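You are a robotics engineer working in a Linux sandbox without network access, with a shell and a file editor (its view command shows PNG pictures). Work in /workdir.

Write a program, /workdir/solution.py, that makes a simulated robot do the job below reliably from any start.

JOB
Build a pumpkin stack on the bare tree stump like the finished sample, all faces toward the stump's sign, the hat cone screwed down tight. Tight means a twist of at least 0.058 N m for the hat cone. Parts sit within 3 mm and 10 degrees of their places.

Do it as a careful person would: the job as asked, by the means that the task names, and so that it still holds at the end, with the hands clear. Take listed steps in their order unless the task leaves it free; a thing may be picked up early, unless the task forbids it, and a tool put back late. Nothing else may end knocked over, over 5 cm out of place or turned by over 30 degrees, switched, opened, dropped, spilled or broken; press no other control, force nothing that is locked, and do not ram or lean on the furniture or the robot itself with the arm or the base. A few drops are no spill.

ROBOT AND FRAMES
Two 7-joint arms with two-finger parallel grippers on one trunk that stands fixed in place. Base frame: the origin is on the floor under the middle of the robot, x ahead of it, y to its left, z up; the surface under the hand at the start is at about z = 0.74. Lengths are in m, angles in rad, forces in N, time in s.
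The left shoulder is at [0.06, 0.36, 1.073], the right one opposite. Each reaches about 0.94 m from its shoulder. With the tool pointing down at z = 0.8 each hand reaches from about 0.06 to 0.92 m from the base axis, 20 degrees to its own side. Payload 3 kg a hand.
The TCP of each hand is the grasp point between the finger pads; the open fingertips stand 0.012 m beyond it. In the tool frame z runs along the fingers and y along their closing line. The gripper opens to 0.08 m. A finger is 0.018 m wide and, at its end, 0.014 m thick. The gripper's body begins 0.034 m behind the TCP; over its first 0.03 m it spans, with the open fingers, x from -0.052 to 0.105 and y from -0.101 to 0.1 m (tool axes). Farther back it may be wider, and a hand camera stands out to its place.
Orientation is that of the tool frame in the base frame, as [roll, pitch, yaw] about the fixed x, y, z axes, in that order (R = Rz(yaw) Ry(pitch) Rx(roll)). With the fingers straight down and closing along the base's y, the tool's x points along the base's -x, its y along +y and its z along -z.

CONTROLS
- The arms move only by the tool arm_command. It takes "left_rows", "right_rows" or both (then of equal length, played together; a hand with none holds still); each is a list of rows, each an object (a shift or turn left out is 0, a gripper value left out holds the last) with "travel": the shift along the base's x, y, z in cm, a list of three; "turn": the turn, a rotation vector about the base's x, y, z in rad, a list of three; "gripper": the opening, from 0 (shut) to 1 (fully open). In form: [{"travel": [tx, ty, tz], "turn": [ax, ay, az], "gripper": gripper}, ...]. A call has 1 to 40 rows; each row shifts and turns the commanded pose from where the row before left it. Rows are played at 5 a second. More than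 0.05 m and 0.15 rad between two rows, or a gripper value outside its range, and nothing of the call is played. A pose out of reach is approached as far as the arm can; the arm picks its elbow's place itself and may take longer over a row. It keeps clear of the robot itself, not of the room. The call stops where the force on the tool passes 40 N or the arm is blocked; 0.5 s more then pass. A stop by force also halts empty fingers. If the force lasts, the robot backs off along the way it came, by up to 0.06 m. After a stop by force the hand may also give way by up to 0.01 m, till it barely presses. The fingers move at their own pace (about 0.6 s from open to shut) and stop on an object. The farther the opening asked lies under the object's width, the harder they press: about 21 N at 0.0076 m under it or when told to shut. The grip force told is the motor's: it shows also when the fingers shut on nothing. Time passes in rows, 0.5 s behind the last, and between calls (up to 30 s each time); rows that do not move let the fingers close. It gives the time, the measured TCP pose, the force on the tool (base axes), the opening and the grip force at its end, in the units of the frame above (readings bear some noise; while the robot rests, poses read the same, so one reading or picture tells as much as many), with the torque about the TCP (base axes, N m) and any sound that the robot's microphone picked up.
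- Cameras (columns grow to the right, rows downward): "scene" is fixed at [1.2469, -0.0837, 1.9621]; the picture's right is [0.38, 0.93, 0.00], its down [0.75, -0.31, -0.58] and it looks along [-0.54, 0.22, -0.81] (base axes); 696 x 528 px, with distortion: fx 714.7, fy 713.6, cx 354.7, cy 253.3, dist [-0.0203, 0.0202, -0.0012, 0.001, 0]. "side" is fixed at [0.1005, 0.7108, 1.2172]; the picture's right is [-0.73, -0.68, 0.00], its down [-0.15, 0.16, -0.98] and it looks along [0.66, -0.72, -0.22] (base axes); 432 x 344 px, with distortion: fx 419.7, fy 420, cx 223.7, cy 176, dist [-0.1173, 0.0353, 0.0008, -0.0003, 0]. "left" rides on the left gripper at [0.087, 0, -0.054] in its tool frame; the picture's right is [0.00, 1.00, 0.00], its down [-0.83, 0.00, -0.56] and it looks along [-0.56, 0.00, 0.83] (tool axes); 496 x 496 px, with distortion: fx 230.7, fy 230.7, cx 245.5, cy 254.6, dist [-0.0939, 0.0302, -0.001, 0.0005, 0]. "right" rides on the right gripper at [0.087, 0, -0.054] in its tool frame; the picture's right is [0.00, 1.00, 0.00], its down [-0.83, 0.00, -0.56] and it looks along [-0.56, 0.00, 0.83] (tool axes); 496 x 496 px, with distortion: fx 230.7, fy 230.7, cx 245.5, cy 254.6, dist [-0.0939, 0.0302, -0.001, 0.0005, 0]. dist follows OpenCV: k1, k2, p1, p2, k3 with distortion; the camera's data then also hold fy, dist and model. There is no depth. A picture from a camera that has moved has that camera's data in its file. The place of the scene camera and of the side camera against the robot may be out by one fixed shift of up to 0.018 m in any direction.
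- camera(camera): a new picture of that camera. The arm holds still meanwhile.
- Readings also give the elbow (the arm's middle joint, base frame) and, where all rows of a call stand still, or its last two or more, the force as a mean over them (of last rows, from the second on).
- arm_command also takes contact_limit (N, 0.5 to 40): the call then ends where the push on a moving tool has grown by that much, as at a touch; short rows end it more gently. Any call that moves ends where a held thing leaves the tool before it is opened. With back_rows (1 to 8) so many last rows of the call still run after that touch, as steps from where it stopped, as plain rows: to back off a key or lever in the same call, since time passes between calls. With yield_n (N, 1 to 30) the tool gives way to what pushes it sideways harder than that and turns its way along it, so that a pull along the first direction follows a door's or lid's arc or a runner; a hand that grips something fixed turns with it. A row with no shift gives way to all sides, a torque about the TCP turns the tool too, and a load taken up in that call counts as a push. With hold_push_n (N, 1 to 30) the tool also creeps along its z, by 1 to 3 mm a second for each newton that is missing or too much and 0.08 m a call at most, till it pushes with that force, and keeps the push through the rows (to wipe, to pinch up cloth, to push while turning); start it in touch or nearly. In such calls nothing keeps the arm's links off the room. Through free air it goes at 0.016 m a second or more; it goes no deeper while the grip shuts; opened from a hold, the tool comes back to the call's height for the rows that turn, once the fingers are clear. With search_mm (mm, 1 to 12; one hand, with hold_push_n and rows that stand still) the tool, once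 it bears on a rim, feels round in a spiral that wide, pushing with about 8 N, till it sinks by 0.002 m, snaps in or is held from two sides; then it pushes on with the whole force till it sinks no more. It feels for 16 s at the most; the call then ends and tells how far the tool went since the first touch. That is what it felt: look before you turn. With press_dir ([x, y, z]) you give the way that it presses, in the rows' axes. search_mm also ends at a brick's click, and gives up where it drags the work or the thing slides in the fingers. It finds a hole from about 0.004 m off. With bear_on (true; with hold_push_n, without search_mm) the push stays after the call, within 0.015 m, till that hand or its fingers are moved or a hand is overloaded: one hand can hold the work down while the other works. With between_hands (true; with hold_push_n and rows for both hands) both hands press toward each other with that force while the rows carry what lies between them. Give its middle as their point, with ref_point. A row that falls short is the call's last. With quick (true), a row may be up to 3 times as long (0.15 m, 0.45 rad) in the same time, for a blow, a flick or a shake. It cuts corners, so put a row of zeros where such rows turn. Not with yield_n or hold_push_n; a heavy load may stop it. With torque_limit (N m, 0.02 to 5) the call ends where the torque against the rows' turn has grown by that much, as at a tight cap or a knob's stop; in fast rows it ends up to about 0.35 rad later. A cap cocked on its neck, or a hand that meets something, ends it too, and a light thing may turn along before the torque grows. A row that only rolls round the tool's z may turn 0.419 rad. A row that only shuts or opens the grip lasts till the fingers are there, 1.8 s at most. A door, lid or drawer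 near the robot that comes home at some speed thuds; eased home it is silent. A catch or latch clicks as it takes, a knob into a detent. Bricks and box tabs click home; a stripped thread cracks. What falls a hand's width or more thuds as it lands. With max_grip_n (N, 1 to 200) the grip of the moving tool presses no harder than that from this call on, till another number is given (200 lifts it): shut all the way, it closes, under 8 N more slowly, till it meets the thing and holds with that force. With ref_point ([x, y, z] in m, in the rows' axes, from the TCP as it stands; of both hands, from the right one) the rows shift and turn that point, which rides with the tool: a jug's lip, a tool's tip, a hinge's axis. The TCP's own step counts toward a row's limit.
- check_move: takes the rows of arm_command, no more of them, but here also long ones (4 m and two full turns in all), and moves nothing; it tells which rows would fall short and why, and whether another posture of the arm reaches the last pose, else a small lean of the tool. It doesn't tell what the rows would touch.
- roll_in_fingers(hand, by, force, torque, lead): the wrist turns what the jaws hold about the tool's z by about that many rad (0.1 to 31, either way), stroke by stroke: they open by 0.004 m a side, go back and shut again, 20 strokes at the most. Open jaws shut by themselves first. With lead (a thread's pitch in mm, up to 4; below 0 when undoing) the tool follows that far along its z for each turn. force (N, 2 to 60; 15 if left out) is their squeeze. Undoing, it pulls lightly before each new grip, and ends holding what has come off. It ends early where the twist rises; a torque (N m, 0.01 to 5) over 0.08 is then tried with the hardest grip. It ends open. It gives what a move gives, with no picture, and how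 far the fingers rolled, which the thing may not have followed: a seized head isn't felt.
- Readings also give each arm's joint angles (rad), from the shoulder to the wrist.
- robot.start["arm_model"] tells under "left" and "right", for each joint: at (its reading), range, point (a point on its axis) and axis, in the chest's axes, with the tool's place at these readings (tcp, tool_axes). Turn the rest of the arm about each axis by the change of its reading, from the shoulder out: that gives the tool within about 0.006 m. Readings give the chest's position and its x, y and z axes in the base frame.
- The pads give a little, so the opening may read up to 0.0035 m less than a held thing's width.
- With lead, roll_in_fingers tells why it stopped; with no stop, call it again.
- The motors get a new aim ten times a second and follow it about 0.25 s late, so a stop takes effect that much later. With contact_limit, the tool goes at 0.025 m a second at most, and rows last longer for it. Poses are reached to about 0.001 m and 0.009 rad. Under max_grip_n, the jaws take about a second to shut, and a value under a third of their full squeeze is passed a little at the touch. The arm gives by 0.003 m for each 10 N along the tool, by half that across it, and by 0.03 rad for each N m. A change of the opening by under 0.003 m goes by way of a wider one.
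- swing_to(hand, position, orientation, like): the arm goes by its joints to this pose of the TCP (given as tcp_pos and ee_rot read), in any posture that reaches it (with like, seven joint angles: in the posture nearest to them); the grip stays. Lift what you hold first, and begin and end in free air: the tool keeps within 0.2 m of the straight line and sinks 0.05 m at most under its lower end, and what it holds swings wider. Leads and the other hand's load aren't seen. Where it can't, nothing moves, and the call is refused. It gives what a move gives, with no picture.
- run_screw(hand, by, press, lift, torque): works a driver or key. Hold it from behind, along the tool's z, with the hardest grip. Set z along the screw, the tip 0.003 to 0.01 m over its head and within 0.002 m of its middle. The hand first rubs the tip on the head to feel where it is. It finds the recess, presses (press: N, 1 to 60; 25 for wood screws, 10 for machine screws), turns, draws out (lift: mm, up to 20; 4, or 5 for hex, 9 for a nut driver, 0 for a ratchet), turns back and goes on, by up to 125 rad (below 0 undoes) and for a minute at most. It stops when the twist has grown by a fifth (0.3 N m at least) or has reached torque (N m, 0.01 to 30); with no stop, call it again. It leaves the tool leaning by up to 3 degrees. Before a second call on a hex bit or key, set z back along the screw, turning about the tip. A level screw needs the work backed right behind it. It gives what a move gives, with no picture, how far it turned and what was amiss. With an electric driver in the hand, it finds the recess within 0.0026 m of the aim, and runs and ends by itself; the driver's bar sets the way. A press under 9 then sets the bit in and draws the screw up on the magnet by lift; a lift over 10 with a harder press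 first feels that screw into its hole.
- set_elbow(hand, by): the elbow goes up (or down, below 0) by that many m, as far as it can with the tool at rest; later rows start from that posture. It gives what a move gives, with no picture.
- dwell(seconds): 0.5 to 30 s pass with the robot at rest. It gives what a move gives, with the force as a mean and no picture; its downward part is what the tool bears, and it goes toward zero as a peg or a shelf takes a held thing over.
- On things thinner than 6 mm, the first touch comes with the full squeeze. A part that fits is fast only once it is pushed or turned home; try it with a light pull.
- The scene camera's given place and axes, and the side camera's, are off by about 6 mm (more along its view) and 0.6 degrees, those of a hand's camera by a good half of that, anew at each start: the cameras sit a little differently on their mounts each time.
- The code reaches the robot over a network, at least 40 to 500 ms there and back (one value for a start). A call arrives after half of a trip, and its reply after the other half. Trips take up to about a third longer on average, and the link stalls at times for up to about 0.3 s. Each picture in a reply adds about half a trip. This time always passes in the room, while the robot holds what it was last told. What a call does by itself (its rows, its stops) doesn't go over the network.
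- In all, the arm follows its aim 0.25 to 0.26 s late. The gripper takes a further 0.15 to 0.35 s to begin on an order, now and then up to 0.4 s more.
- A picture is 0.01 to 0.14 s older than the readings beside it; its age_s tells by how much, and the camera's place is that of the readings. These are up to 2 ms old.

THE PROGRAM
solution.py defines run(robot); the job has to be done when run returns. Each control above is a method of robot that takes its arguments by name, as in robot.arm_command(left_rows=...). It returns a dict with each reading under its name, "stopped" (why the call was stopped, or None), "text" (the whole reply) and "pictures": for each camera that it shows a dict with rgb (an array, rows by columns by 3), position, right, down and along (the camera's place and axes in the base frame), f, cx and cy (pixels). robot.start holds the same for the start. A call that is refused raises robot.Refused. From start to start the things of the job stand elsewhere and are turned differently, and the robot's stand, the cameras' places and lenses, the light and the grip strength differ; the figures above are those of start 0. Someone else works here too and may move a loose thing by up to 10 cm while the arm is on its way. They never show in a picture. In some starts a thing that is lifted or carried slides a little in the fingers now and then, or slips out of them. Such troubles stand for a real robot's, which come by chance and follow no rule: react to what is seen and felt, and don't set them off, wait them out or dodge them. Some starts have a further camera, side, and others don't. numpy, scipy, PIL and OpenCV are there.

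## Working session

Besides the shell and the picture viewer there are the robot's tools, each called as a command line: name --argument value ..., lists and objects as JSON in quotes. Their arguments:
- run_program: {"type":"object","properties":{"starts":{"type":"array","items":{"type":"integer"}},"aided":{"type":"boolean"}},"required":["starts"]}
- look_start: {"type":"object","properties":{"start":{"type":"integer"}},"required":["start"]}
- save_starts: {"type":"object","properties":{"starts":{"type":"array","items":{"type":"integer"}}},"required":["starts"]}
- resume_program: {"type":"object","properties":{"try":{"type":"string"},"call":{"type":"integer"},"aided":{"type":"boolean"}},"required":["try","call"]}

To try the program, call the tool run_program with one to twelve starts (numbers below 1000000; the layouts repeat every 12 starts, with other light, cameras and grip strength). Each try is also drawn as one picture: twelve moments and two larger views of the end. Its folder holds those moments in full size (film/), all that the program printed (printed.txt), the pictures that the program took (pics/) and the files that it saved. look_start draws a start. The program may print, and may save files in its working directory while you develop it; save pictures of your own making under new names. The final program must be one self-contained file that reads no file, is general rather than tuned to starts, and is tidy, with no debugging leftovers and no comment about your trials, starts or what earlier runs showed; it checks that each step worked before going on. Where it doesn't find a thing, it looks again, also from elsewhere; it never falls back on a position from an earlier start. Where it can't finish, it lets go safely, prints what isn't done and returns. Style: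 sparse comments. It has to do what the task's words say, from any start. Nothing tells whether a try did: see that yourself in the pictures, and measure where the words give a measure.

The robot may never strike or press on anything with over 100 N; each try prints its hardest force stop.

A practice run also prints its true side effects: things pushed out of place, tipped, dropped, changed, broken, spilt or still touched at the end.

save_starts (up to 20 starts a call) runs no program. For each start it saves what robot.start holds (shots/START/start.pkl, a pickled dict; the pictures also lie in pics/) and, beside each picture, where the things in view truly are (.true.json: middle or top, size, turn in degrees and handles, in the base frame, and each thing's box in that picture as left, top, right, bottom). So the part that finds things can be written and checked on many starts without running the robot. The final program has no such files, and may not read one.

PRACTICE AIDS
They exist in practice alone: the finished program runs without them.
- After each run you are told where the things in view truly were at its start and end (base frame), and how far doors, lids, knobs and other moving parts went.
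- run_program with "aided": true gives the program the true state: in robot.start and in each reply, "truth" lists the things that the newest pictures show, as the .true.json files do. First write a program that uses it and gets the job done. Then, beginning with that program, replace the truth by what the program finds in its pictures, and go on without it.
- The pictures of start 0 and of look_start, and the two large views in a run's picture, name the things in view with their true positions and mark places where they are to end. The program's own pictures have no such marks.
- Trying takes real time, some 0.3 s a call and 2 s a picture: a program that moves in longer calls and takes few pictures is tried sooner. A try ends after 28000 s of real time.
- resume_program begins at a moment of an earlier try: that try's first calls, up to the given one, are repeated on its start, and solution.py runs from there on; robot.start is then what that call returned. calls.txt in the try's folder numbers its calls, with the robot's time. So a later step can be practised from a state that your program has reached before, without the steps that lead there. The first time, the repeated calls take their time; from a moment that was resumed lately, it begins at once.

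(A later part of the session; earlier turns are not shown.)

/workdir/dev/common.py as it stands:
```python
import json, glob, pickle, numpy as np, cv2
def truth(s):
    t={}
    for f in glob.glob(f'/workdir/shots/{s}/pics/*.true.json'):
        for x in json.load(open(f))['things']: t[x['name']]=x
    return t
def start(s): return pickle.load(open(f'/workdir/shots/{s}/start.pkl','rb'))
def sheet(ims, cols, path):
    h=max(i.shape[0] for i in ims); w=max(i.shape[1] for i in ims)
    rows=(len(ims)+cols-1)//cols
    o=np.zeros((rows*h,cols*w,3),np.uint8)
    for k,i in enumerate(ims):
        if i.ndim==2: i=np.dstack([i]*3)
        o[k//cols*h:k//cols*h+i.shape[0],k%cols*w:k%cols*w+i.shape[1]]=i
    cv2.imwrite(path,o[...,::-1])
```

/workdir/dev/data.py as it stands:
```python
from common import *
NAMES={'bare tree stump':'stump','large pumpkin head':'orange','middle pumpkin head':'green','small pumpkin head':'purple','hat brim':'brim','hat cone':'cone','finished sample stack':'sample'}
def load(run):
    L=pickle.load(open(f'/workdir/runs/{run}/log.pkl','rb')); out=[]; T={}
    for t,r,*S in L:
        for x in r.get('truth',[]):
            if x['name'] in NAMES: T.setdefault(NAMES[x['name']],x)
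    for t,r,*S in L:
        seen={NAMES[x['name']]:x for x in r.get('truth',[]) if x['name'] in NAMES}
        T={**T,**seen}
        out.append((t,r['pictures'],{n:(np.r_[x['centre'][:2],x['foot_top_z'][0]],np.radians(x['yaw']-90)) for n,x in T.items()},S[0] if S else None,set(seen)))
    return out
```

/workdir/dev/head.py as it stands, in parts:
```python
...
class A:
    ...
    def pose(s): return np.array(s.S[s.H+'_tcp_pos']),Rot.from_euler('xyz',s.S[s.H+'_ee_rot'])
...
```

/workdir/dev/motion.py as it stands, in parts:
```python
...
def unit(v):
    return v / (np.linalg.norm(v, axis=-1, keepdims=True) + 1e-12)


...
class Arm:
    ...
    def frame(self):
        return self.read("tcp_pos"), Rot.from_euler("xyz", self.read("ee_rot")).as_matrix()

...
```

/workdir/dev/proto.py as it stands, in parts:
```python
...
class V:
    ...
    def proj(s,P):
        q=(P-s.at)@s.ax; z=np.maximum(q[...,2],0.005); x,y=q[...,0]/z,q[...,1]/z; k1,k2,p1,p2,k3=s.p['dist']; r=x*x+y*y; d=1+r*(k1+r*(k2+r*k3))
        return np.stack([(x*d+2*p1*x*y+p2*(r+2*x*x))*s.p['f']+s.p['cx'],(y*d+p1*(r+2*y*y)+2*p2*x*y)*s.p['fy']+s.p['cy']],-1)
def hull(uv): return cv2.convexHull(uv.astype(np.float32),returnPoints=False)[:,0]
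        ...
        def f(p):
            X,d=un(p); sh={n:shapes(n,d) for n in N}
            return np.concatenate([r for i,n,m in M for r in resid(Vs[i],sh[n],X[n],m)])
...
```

View /workdir/dev/a.png

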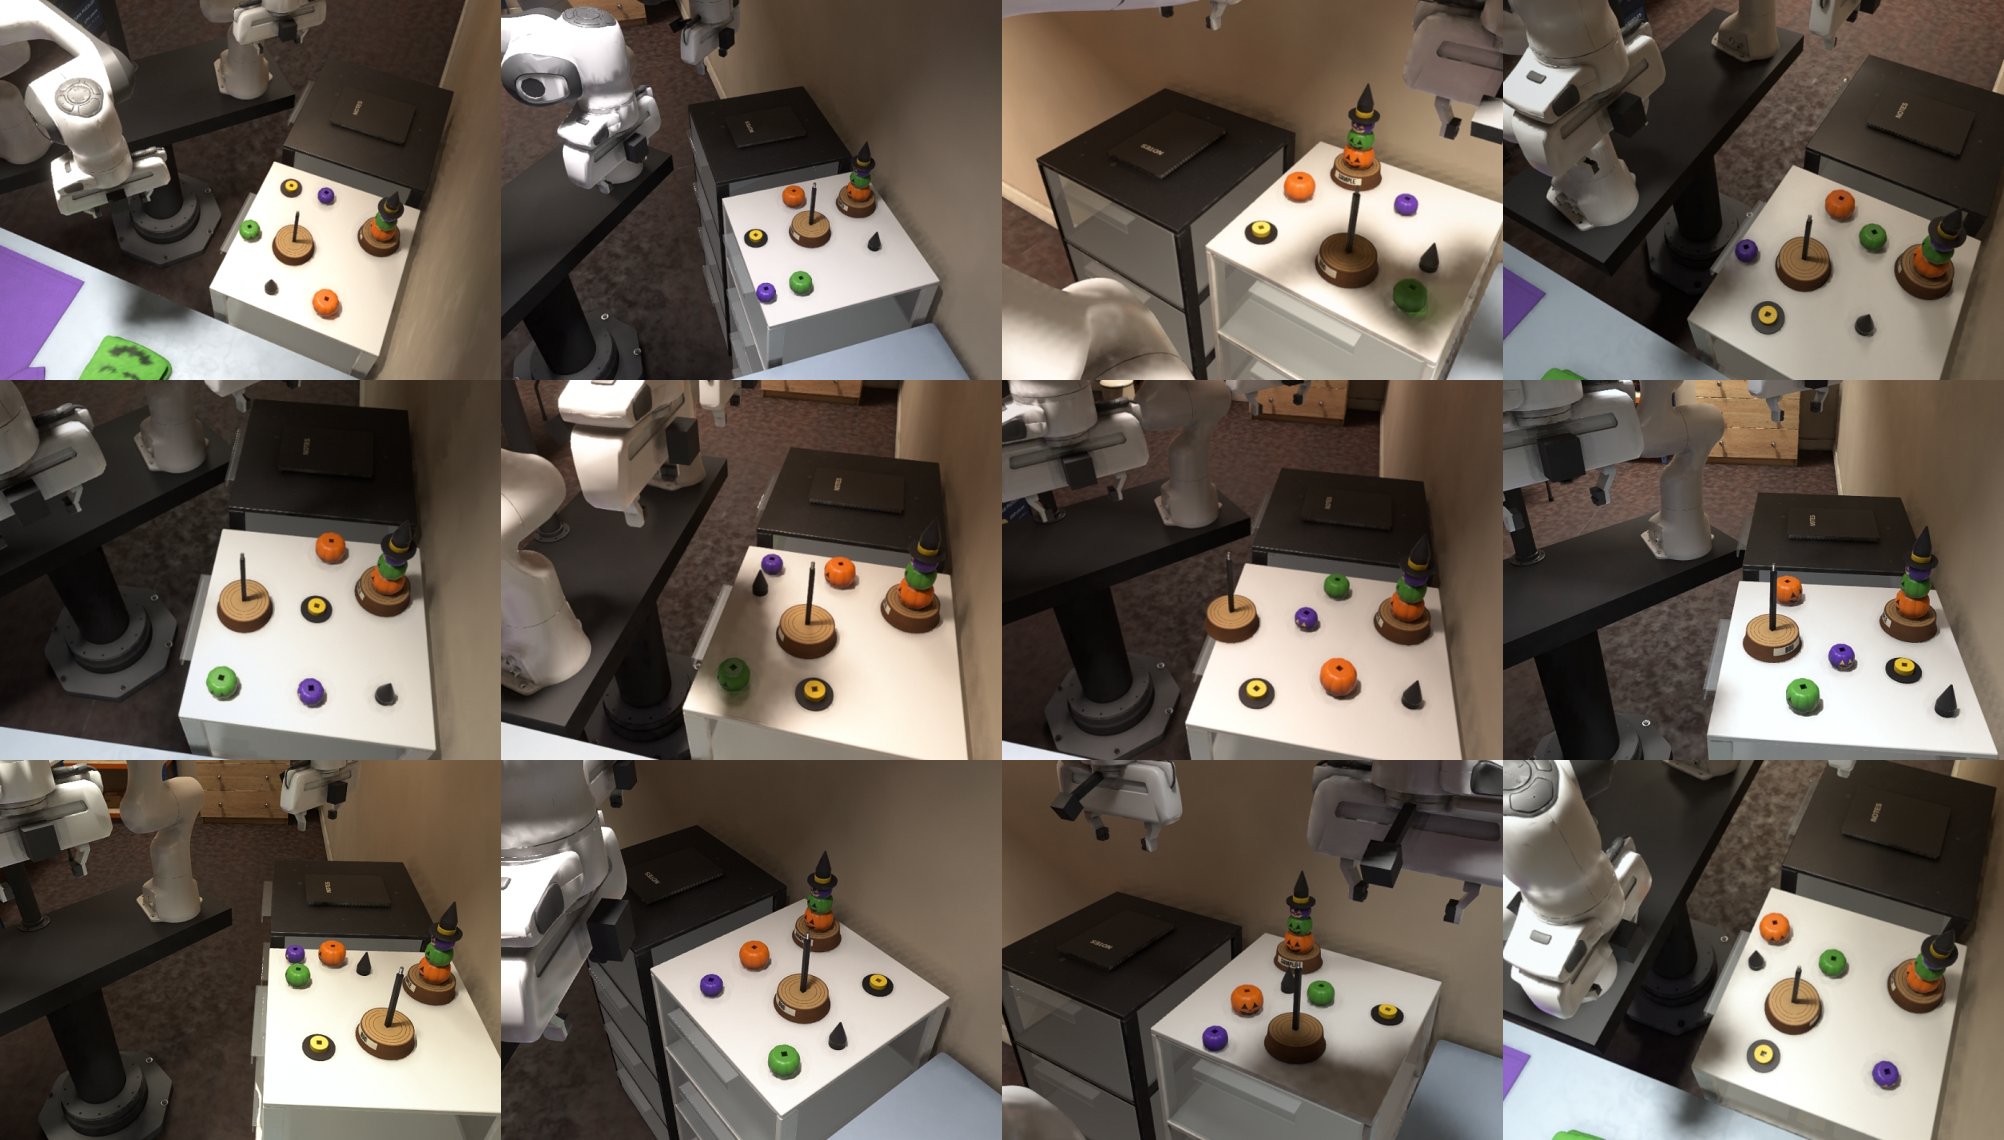

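```bash
cd /workdir/dev; python -c "
from data import *
L=load('006_start6')
print([l[0] for l in L])
ims=[list(l[1].values())[0]['rgb'] for l in L[1:]]
sheet(ims[:12],4,'a.png')
L=pickle.load(open('/workdir/runs/003_start3/log.pkl','rb'))
print([l[0] for l in L])
ims=[list(l[1]['pictures'].values())[0]['rgb'] for l in L if l[1].get('pictures') and 'right' in l[1]['pictures'] and len(l[1]['pictures'])==1]
sheet(ims[:16],4,'b.png')
"
```

```text
['start', 'over', 'over', 'over', 'stump', 'stump', 'stump', 'stump', 'large pumpkin head high', 'large pumpkin head low', 'middle pumpkin head high', 'middle pumpkin head low', 'small pumpkin head high', 'small pumpkin head low', 'hat brim high', 'hat brim low', 'hat cone high', 'hat cone low']
['over', 'large pumpkin head', 'large pumpkin head', 'large pumpkin head', 'large pumpkin head', 'large pumpkin head', 'large pumpkin head', 'large pumpkin head', 'large pumpkin head', 'middle pumpkin head', 'middle pumpkin head', 'middle pumpkin head', 'middle pumpkin head', 'middle pumpkin head', 'middle pumpkin head', 'middle pumpkin head', 'small pumpkin head', 'small pumpkin head', 'small pumpkin head', 'small pumpkin head', 'small pumpkin head', 'small pumpkin head', 'small pumpkin head', 'hat brim', 'hat brim', 'hat brim', 'hat brim', 'hat brim', 'hat brim', 'hat brim', 'hat brim', 'hat cone', 'hat cone', 'hat cone', 'hat cone', 'hat cone', 'hat cone', 'end']
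```

View /workdir/dev/a.png

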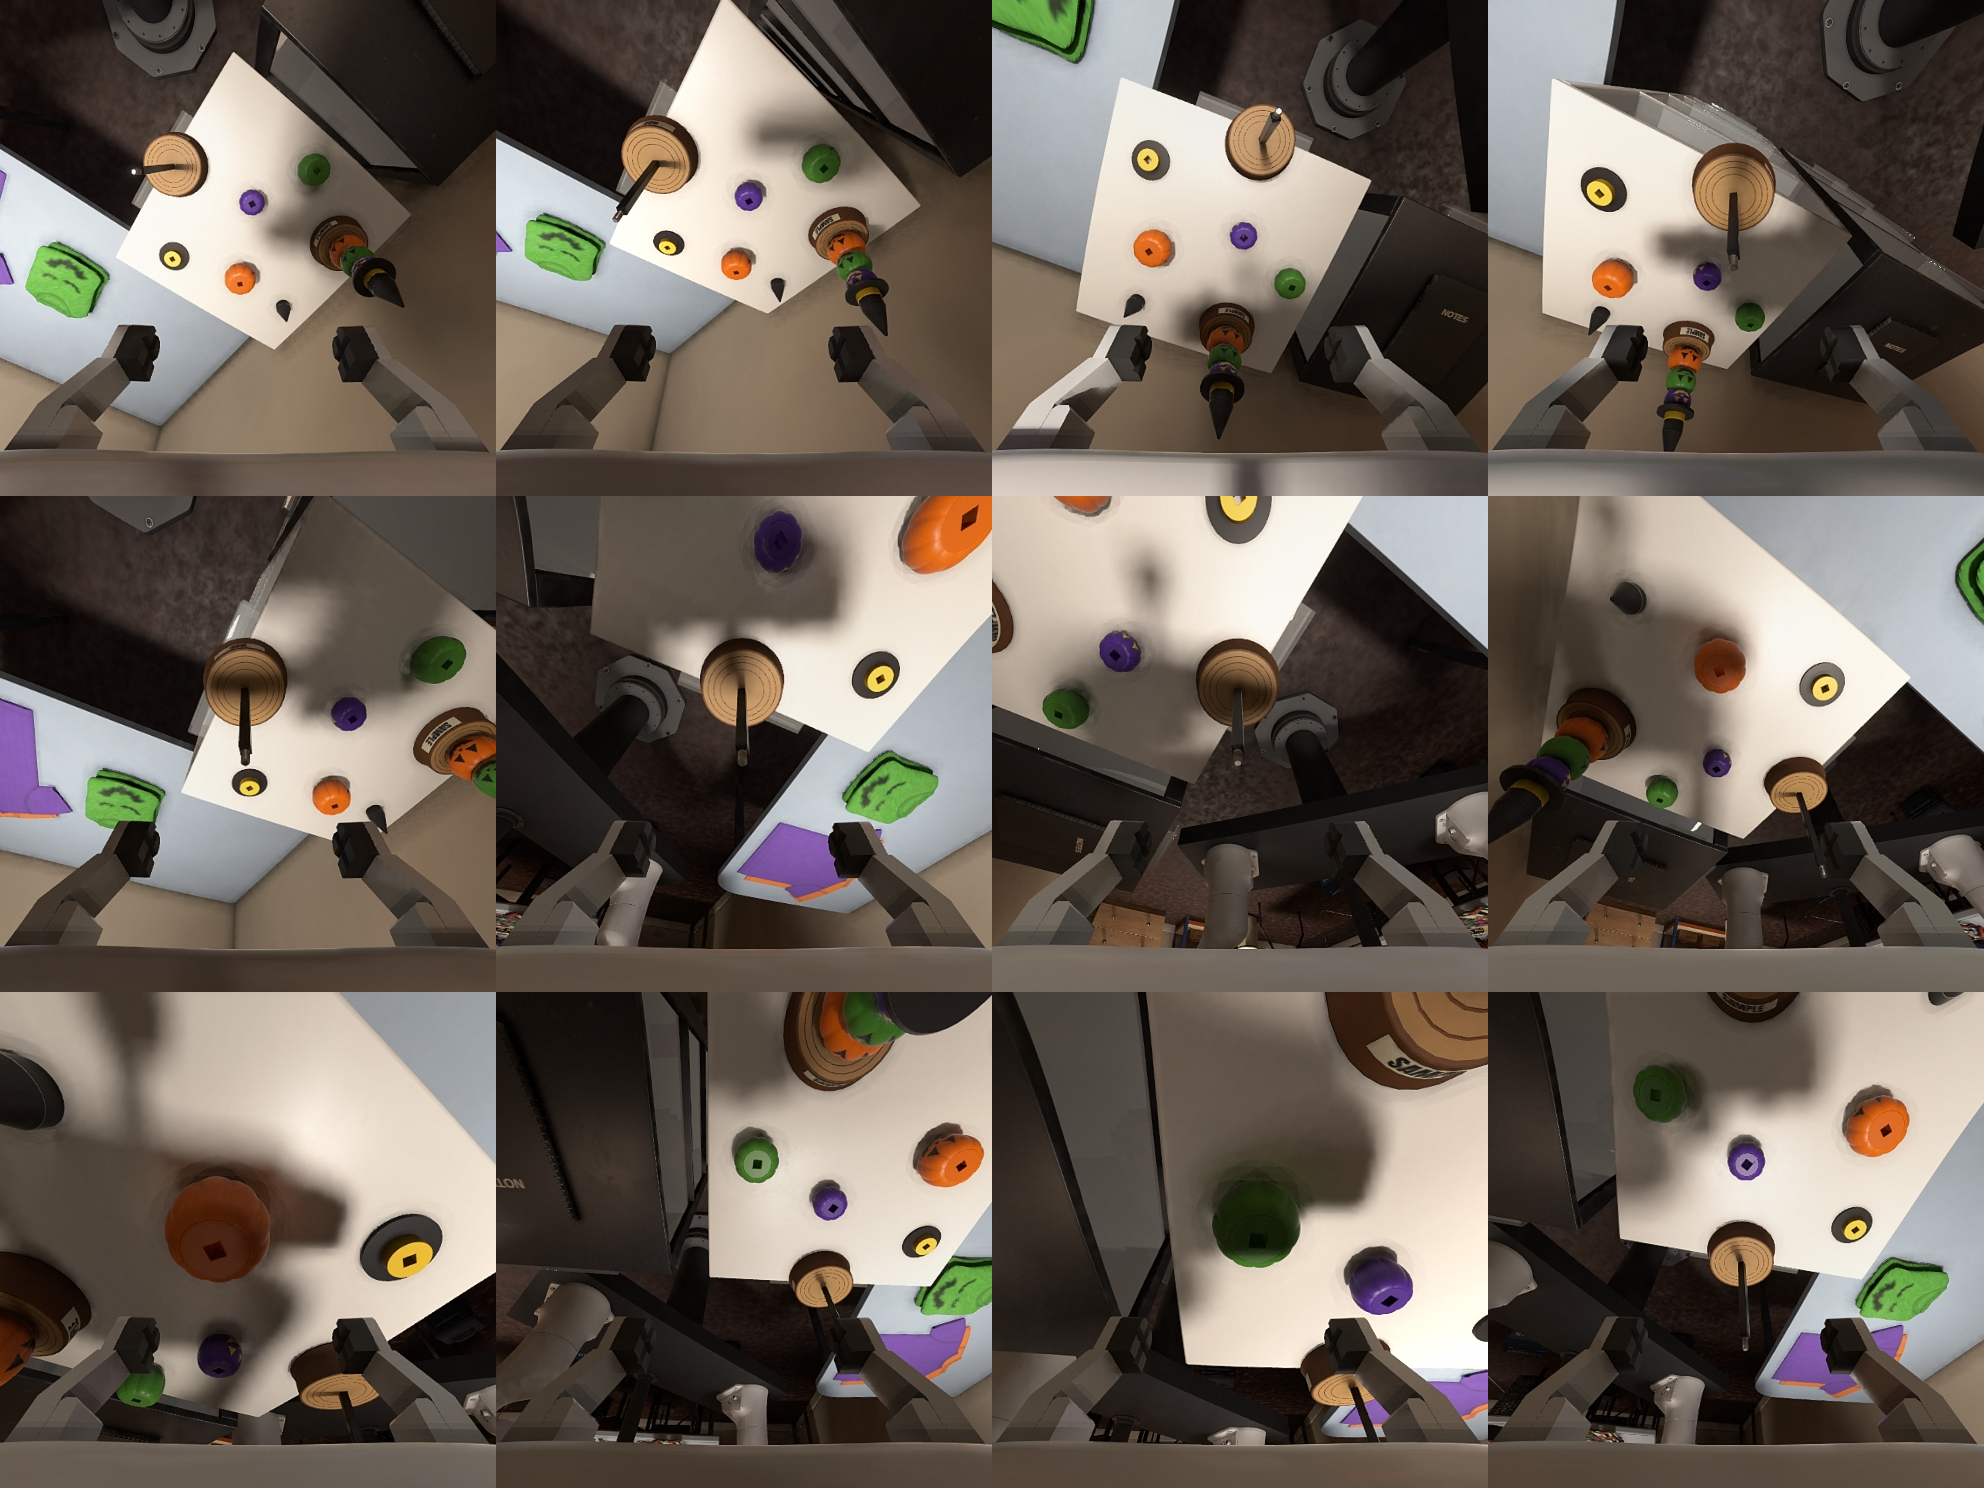

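View /workdir/dev/b.png

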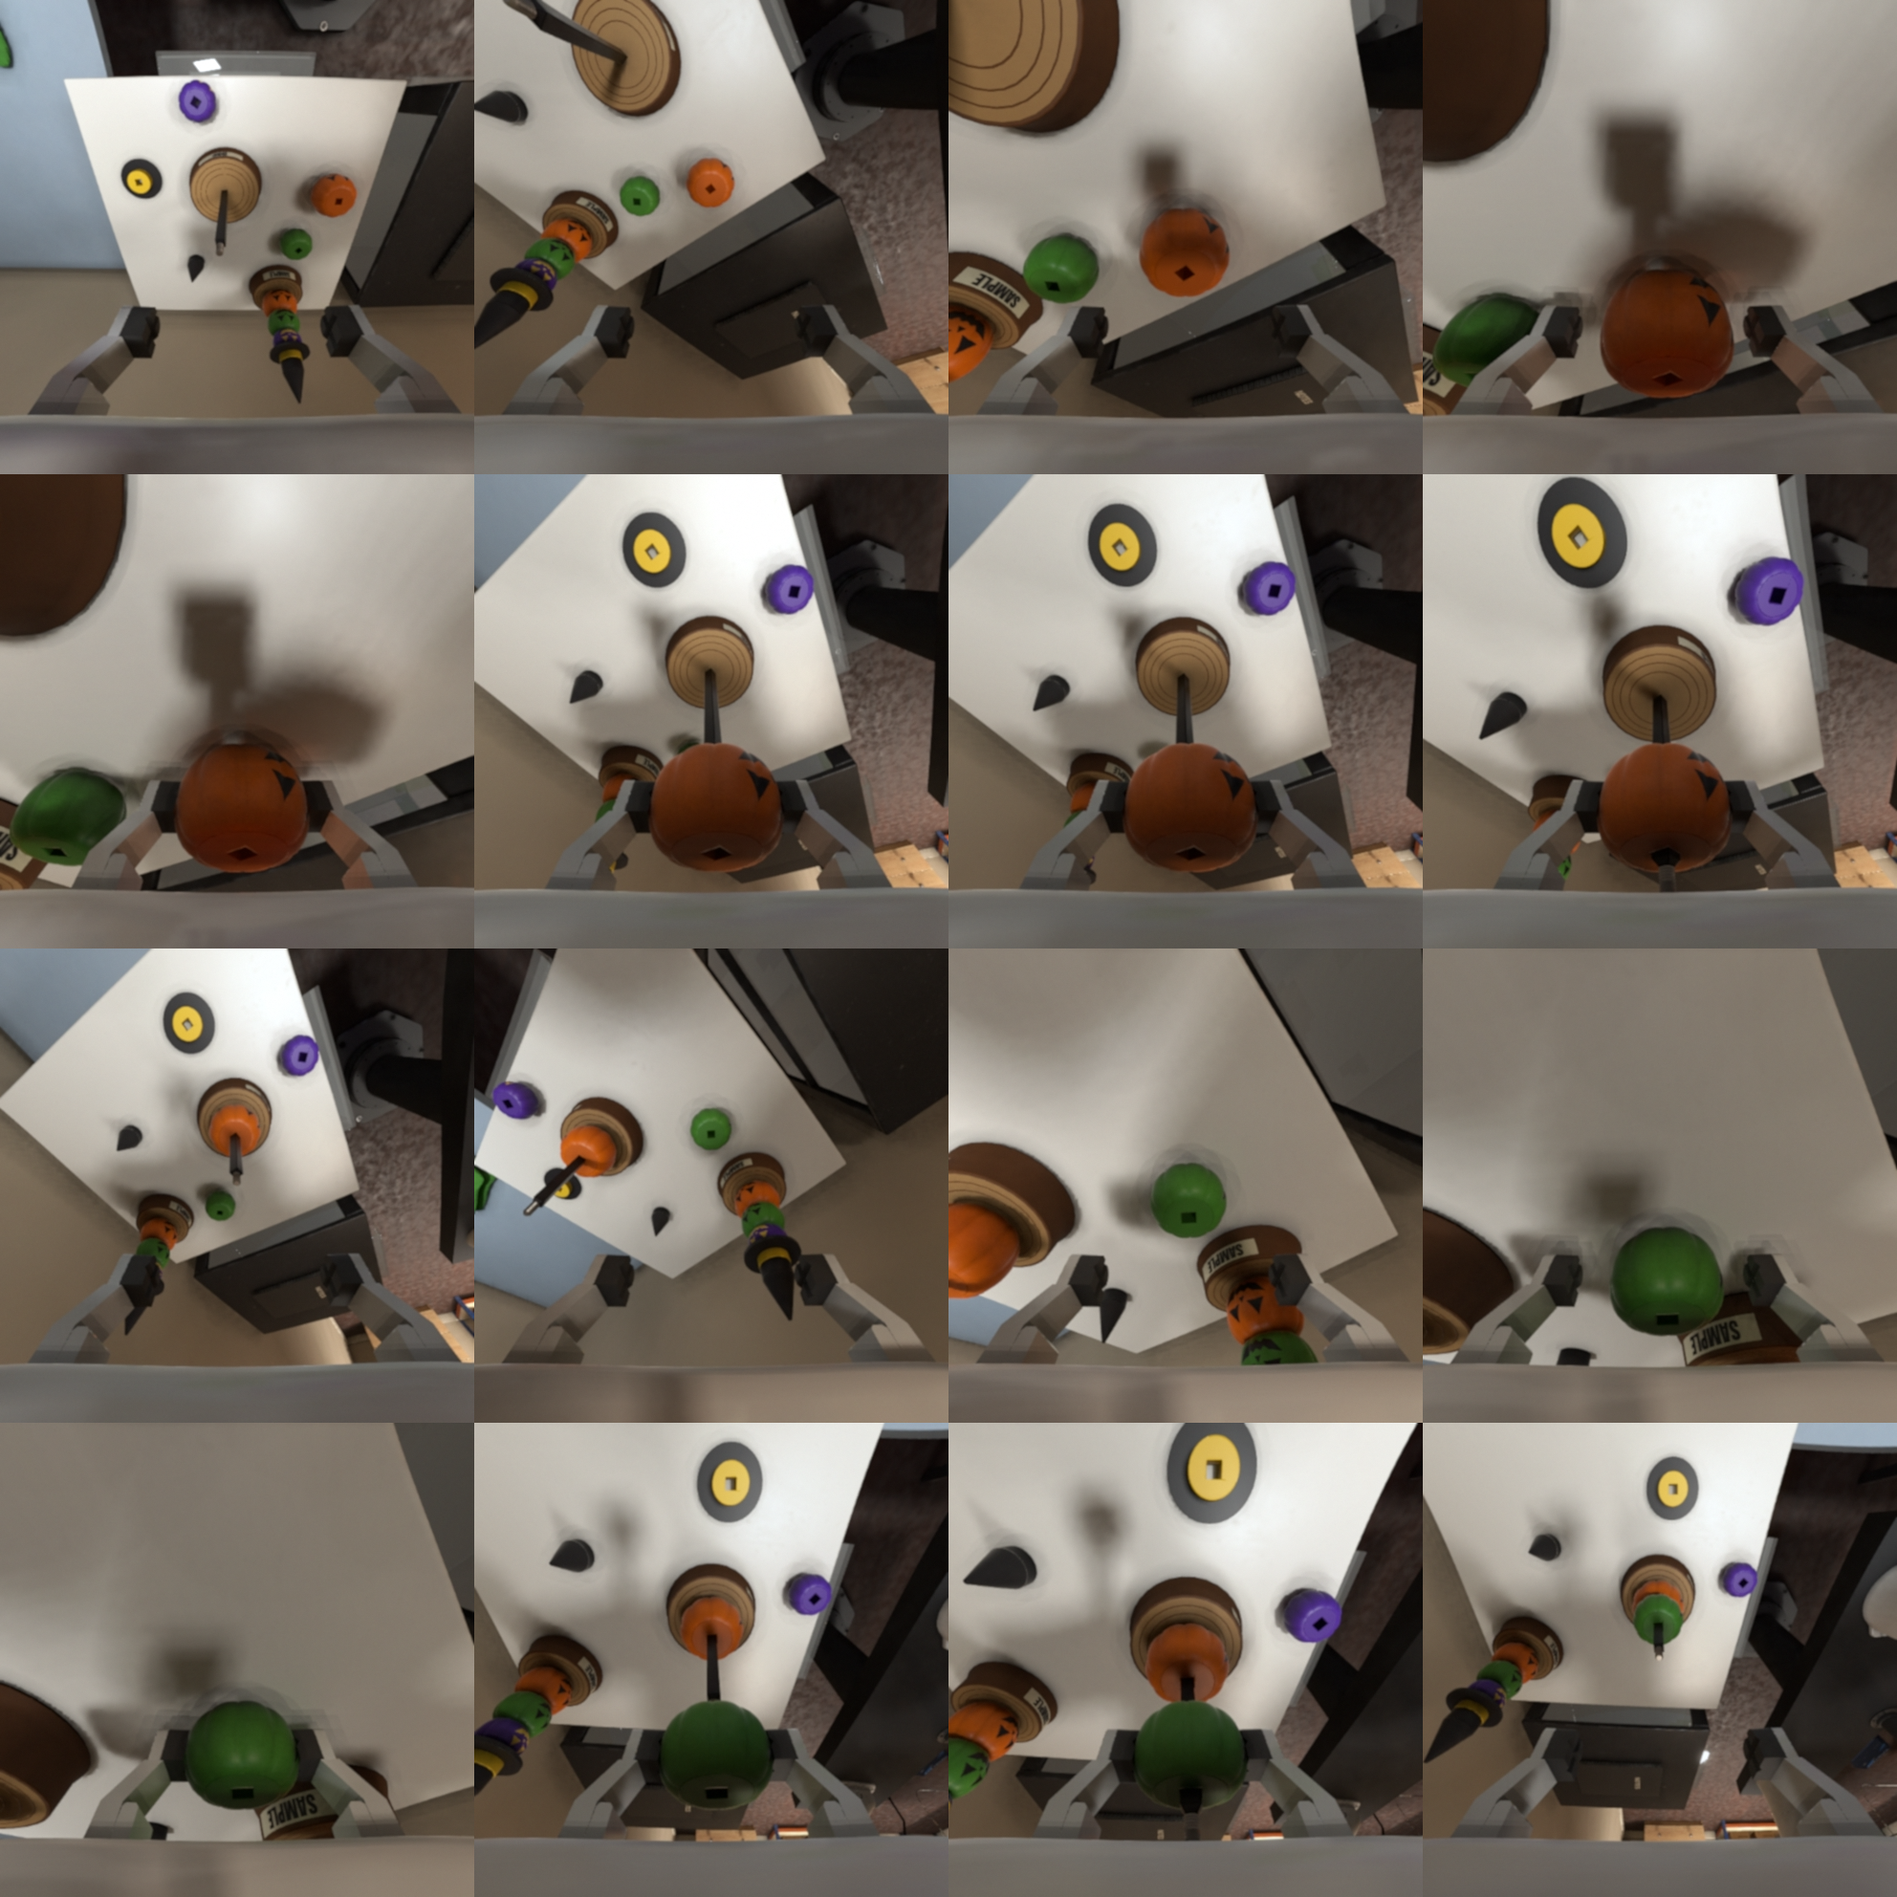

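```bash
cd /workdir/dev; cat > wrist.py <<'E'
from common import *
from motion import *
from proto import V
class R: pass
ims=[]
for s,cam,side in ((0,'scene','right'),(1,'scene','right'),(0,'side','left'),(0,'side','right'),(1,'side','left'),(4,'side','left'),(3,'side','right'),(7,'side','left')):
    r=R(); r.start=start(s); a=Arm(r,side); m=r.start['arm_model'][side]
    P=np.array(m['point'])+r.start['chest position']; A=np.array(m['axis'])
    v=V(r.start['pictures'][cam]); im=r.start['pictures'][cam]['rgb'].copy()
    z=a.axes[:,2]; w=a.pose[:3]-a.hand*z; f=A[4]*np.sign(A[4]@(P[4]-P[3])); c=unit(f-(f@z)*z); w=w-a.crank*c; ax=unit(np.cross(f,z))
    for p,rad,col in [(w,.05,(255,0,0)),(w+.08*ax,.05,(0,255,0)),(w-.08*ax,.05,(0,0,255)),(w-.24*f,.06,(255,255,0))]:
        uv=v.proj(p); cv2.circle(im,tuple(uv.astype(int)),int(rad*v.p['f']/((p-v.at)@v.ax[:,2])),col,1)
    ims.append(cv2.resize(im,(500,390)))
sheet(ims,4,'a.png')
print(truth(0)['notebook'])
for side in('left','right'): print(np.round(start(0)['arm_model'][side]['range'],2).tolist())
E
python wrist.py
```

```text
{'name': 'notebook', 'centre': [0.449, 0.59, 0.886], 'size': [0.155, 0.21, 0.013], 'yaw': 135.0, 'tilt': 0, 'foot_top_z': [0.88, 0.893], 'box': [342, 90, 480, 247]}
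[[-2.86, 2.86], [-1.73, 1.73], [-2.86, 2.86], [0.1, 3.04], [-2.86, 2.86], [-0.58, 3.12], [-3.65, 2.08]]
[[-2.86, 2.86], [-1.73, 1.73], [-2.86, 2.86], [0.1, 3.04], [-2.86, 2.86], [-0.58, 3.12], [-3.65, 2.08]]
```

View /workdir/dev/a.png

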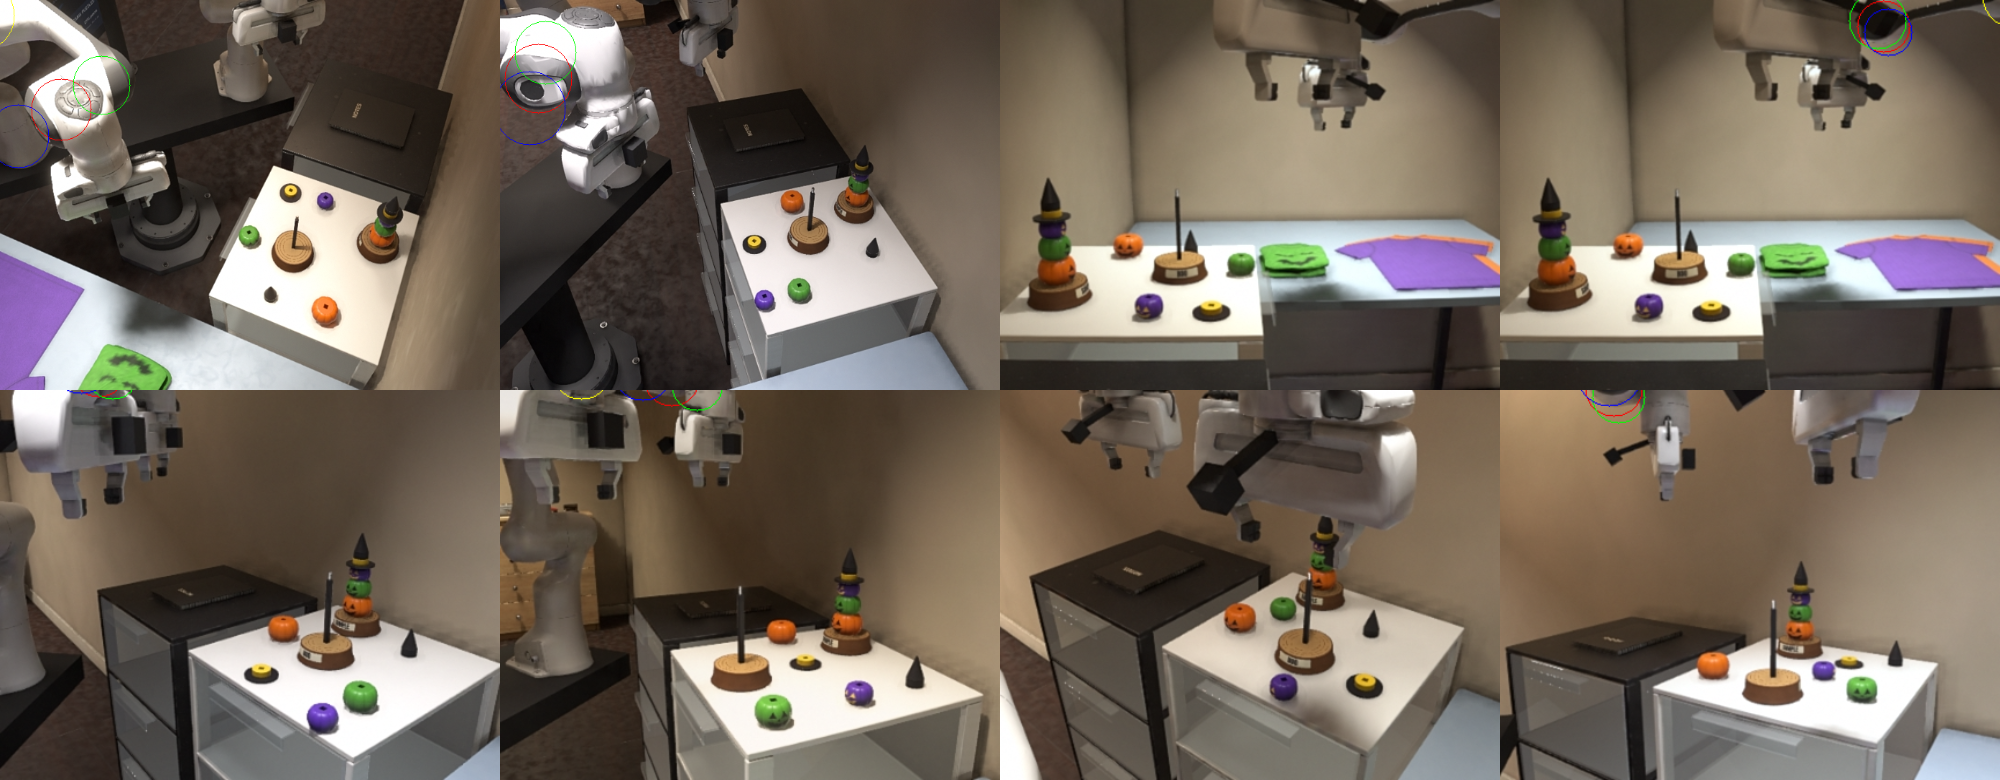

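```bash
cd /workdir/dev; cat > wrist.py <<'E'
from common import *
from motion import *
from proto import V,hull
import itertools
class R: pass
ims=[]
B=[((-.009,-.054,-.012),(.009,.054,.012)),((-.012,-.066,-.034),(.012,.066,-.012)),((-.025,-.102,-.1),(.025,.102,-.034)),((-.052,-.02,-.07),(-.02,.02,-.04)),((.069,-.015,-.072),(.105,.015,-.036)),((-.088,-.03,-.155),(0,.03,-.1))]
C=[]
for s in range(12):
  for cam in ('scene','side','left','right'):
    for side in('left','right'):
        if cam==side: continue
        r=R(); r.start=start(s); a=Arm(r,side)
        v=V(r.start['pictures'][cam]); im=r.start['pictures'][cam]['rgb']
        p,ax=a.frame(); d=p-v.at
        if d@v.ax[:,2]<.1: continue
        U=[v.proj(np.array(list(itertools.product(*zip(*b))))@ax.T+p) for b in B]; al=np.concatenate(U)
        if (al<-10).any() or (al>np.array(im.shape[1::-1])+10).any(): continue
        lo=al.min(0)-15; S=500/(np.ptp(al,axis=0).max()+30)
        im=cv2.warpAffine(im,np.c_[np.eye(2)*S,-lo*S],(500,500),flags=cv2.INTER_CUBIC)
        for u in U: cv2.polylines(im,[((u[hull(u)]-lo)*S).round().astype(np.int32)],True,(0,255,255))
        C.append((abs(unit(d)@ax[:,1]),S,im))
C=[c for c in C if c[1]<4.5]
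C.sort(key=lambda c:-c[0]); print(len(C),[round(c[0],2) for c in C],Arm(r,'left').mirror,Arm(r,'right').mirror)
sheet([c[2] for c in C[:5]+C[-3:]],4,'a.png')
E
python wrist.py
```

```text
16 [np.float64(1.0), np.float64(1.0), np.float64(0.96), np.float64(0.94), np.float64(0.94), np.float64(0.89), np.float64(0.89), np.float64(0.83), np.float64(0.77), np.float64(0.76), np.float64(0.73), np.float64(0.67), np.float64(0.53), np.float64(0.43), np.float64(0.32), np.float64(0.04)] -1.0 1.0
```

View /workdir/dev/a.png

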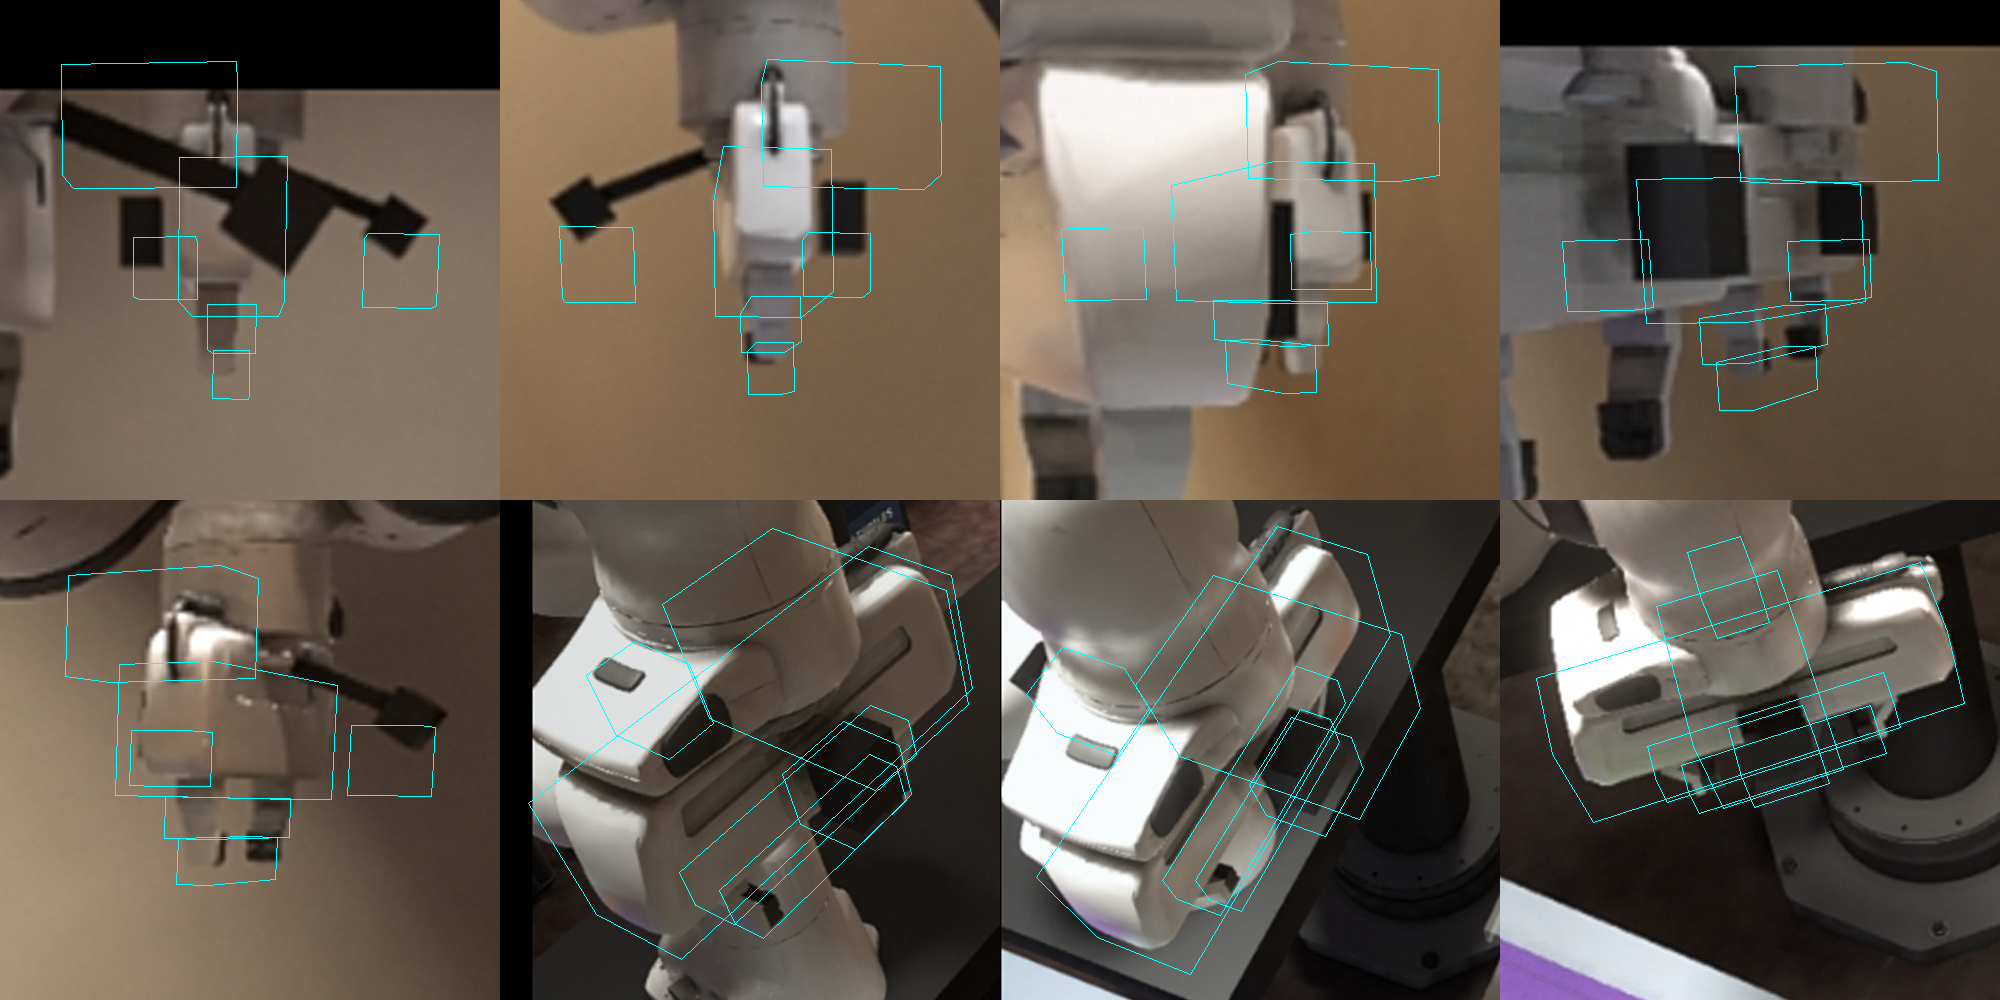

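```bash
cd /workdir/dev; ls ../runs/006_start0/film; python -c "
from common import *
import glob
ims=[]
for s in (0,1,9):
    F=sorted(glob.glob(f'../runs/006_start{s}/film/*'))
    for k in (4,6,9): ims.append(cv2.resize(cv2.imread(F[k])[...,::-1],(560,420)))
sheet(ims,3,'a.png')"
```

```text
00_0s.png
01_6s.png
02_12s.png
03_18s.png
04_25s.png
05_33s.png
06_33s.png
07_38s.png
08_45s.png
09_52s.png
10_59s.png
11_64s.png
```

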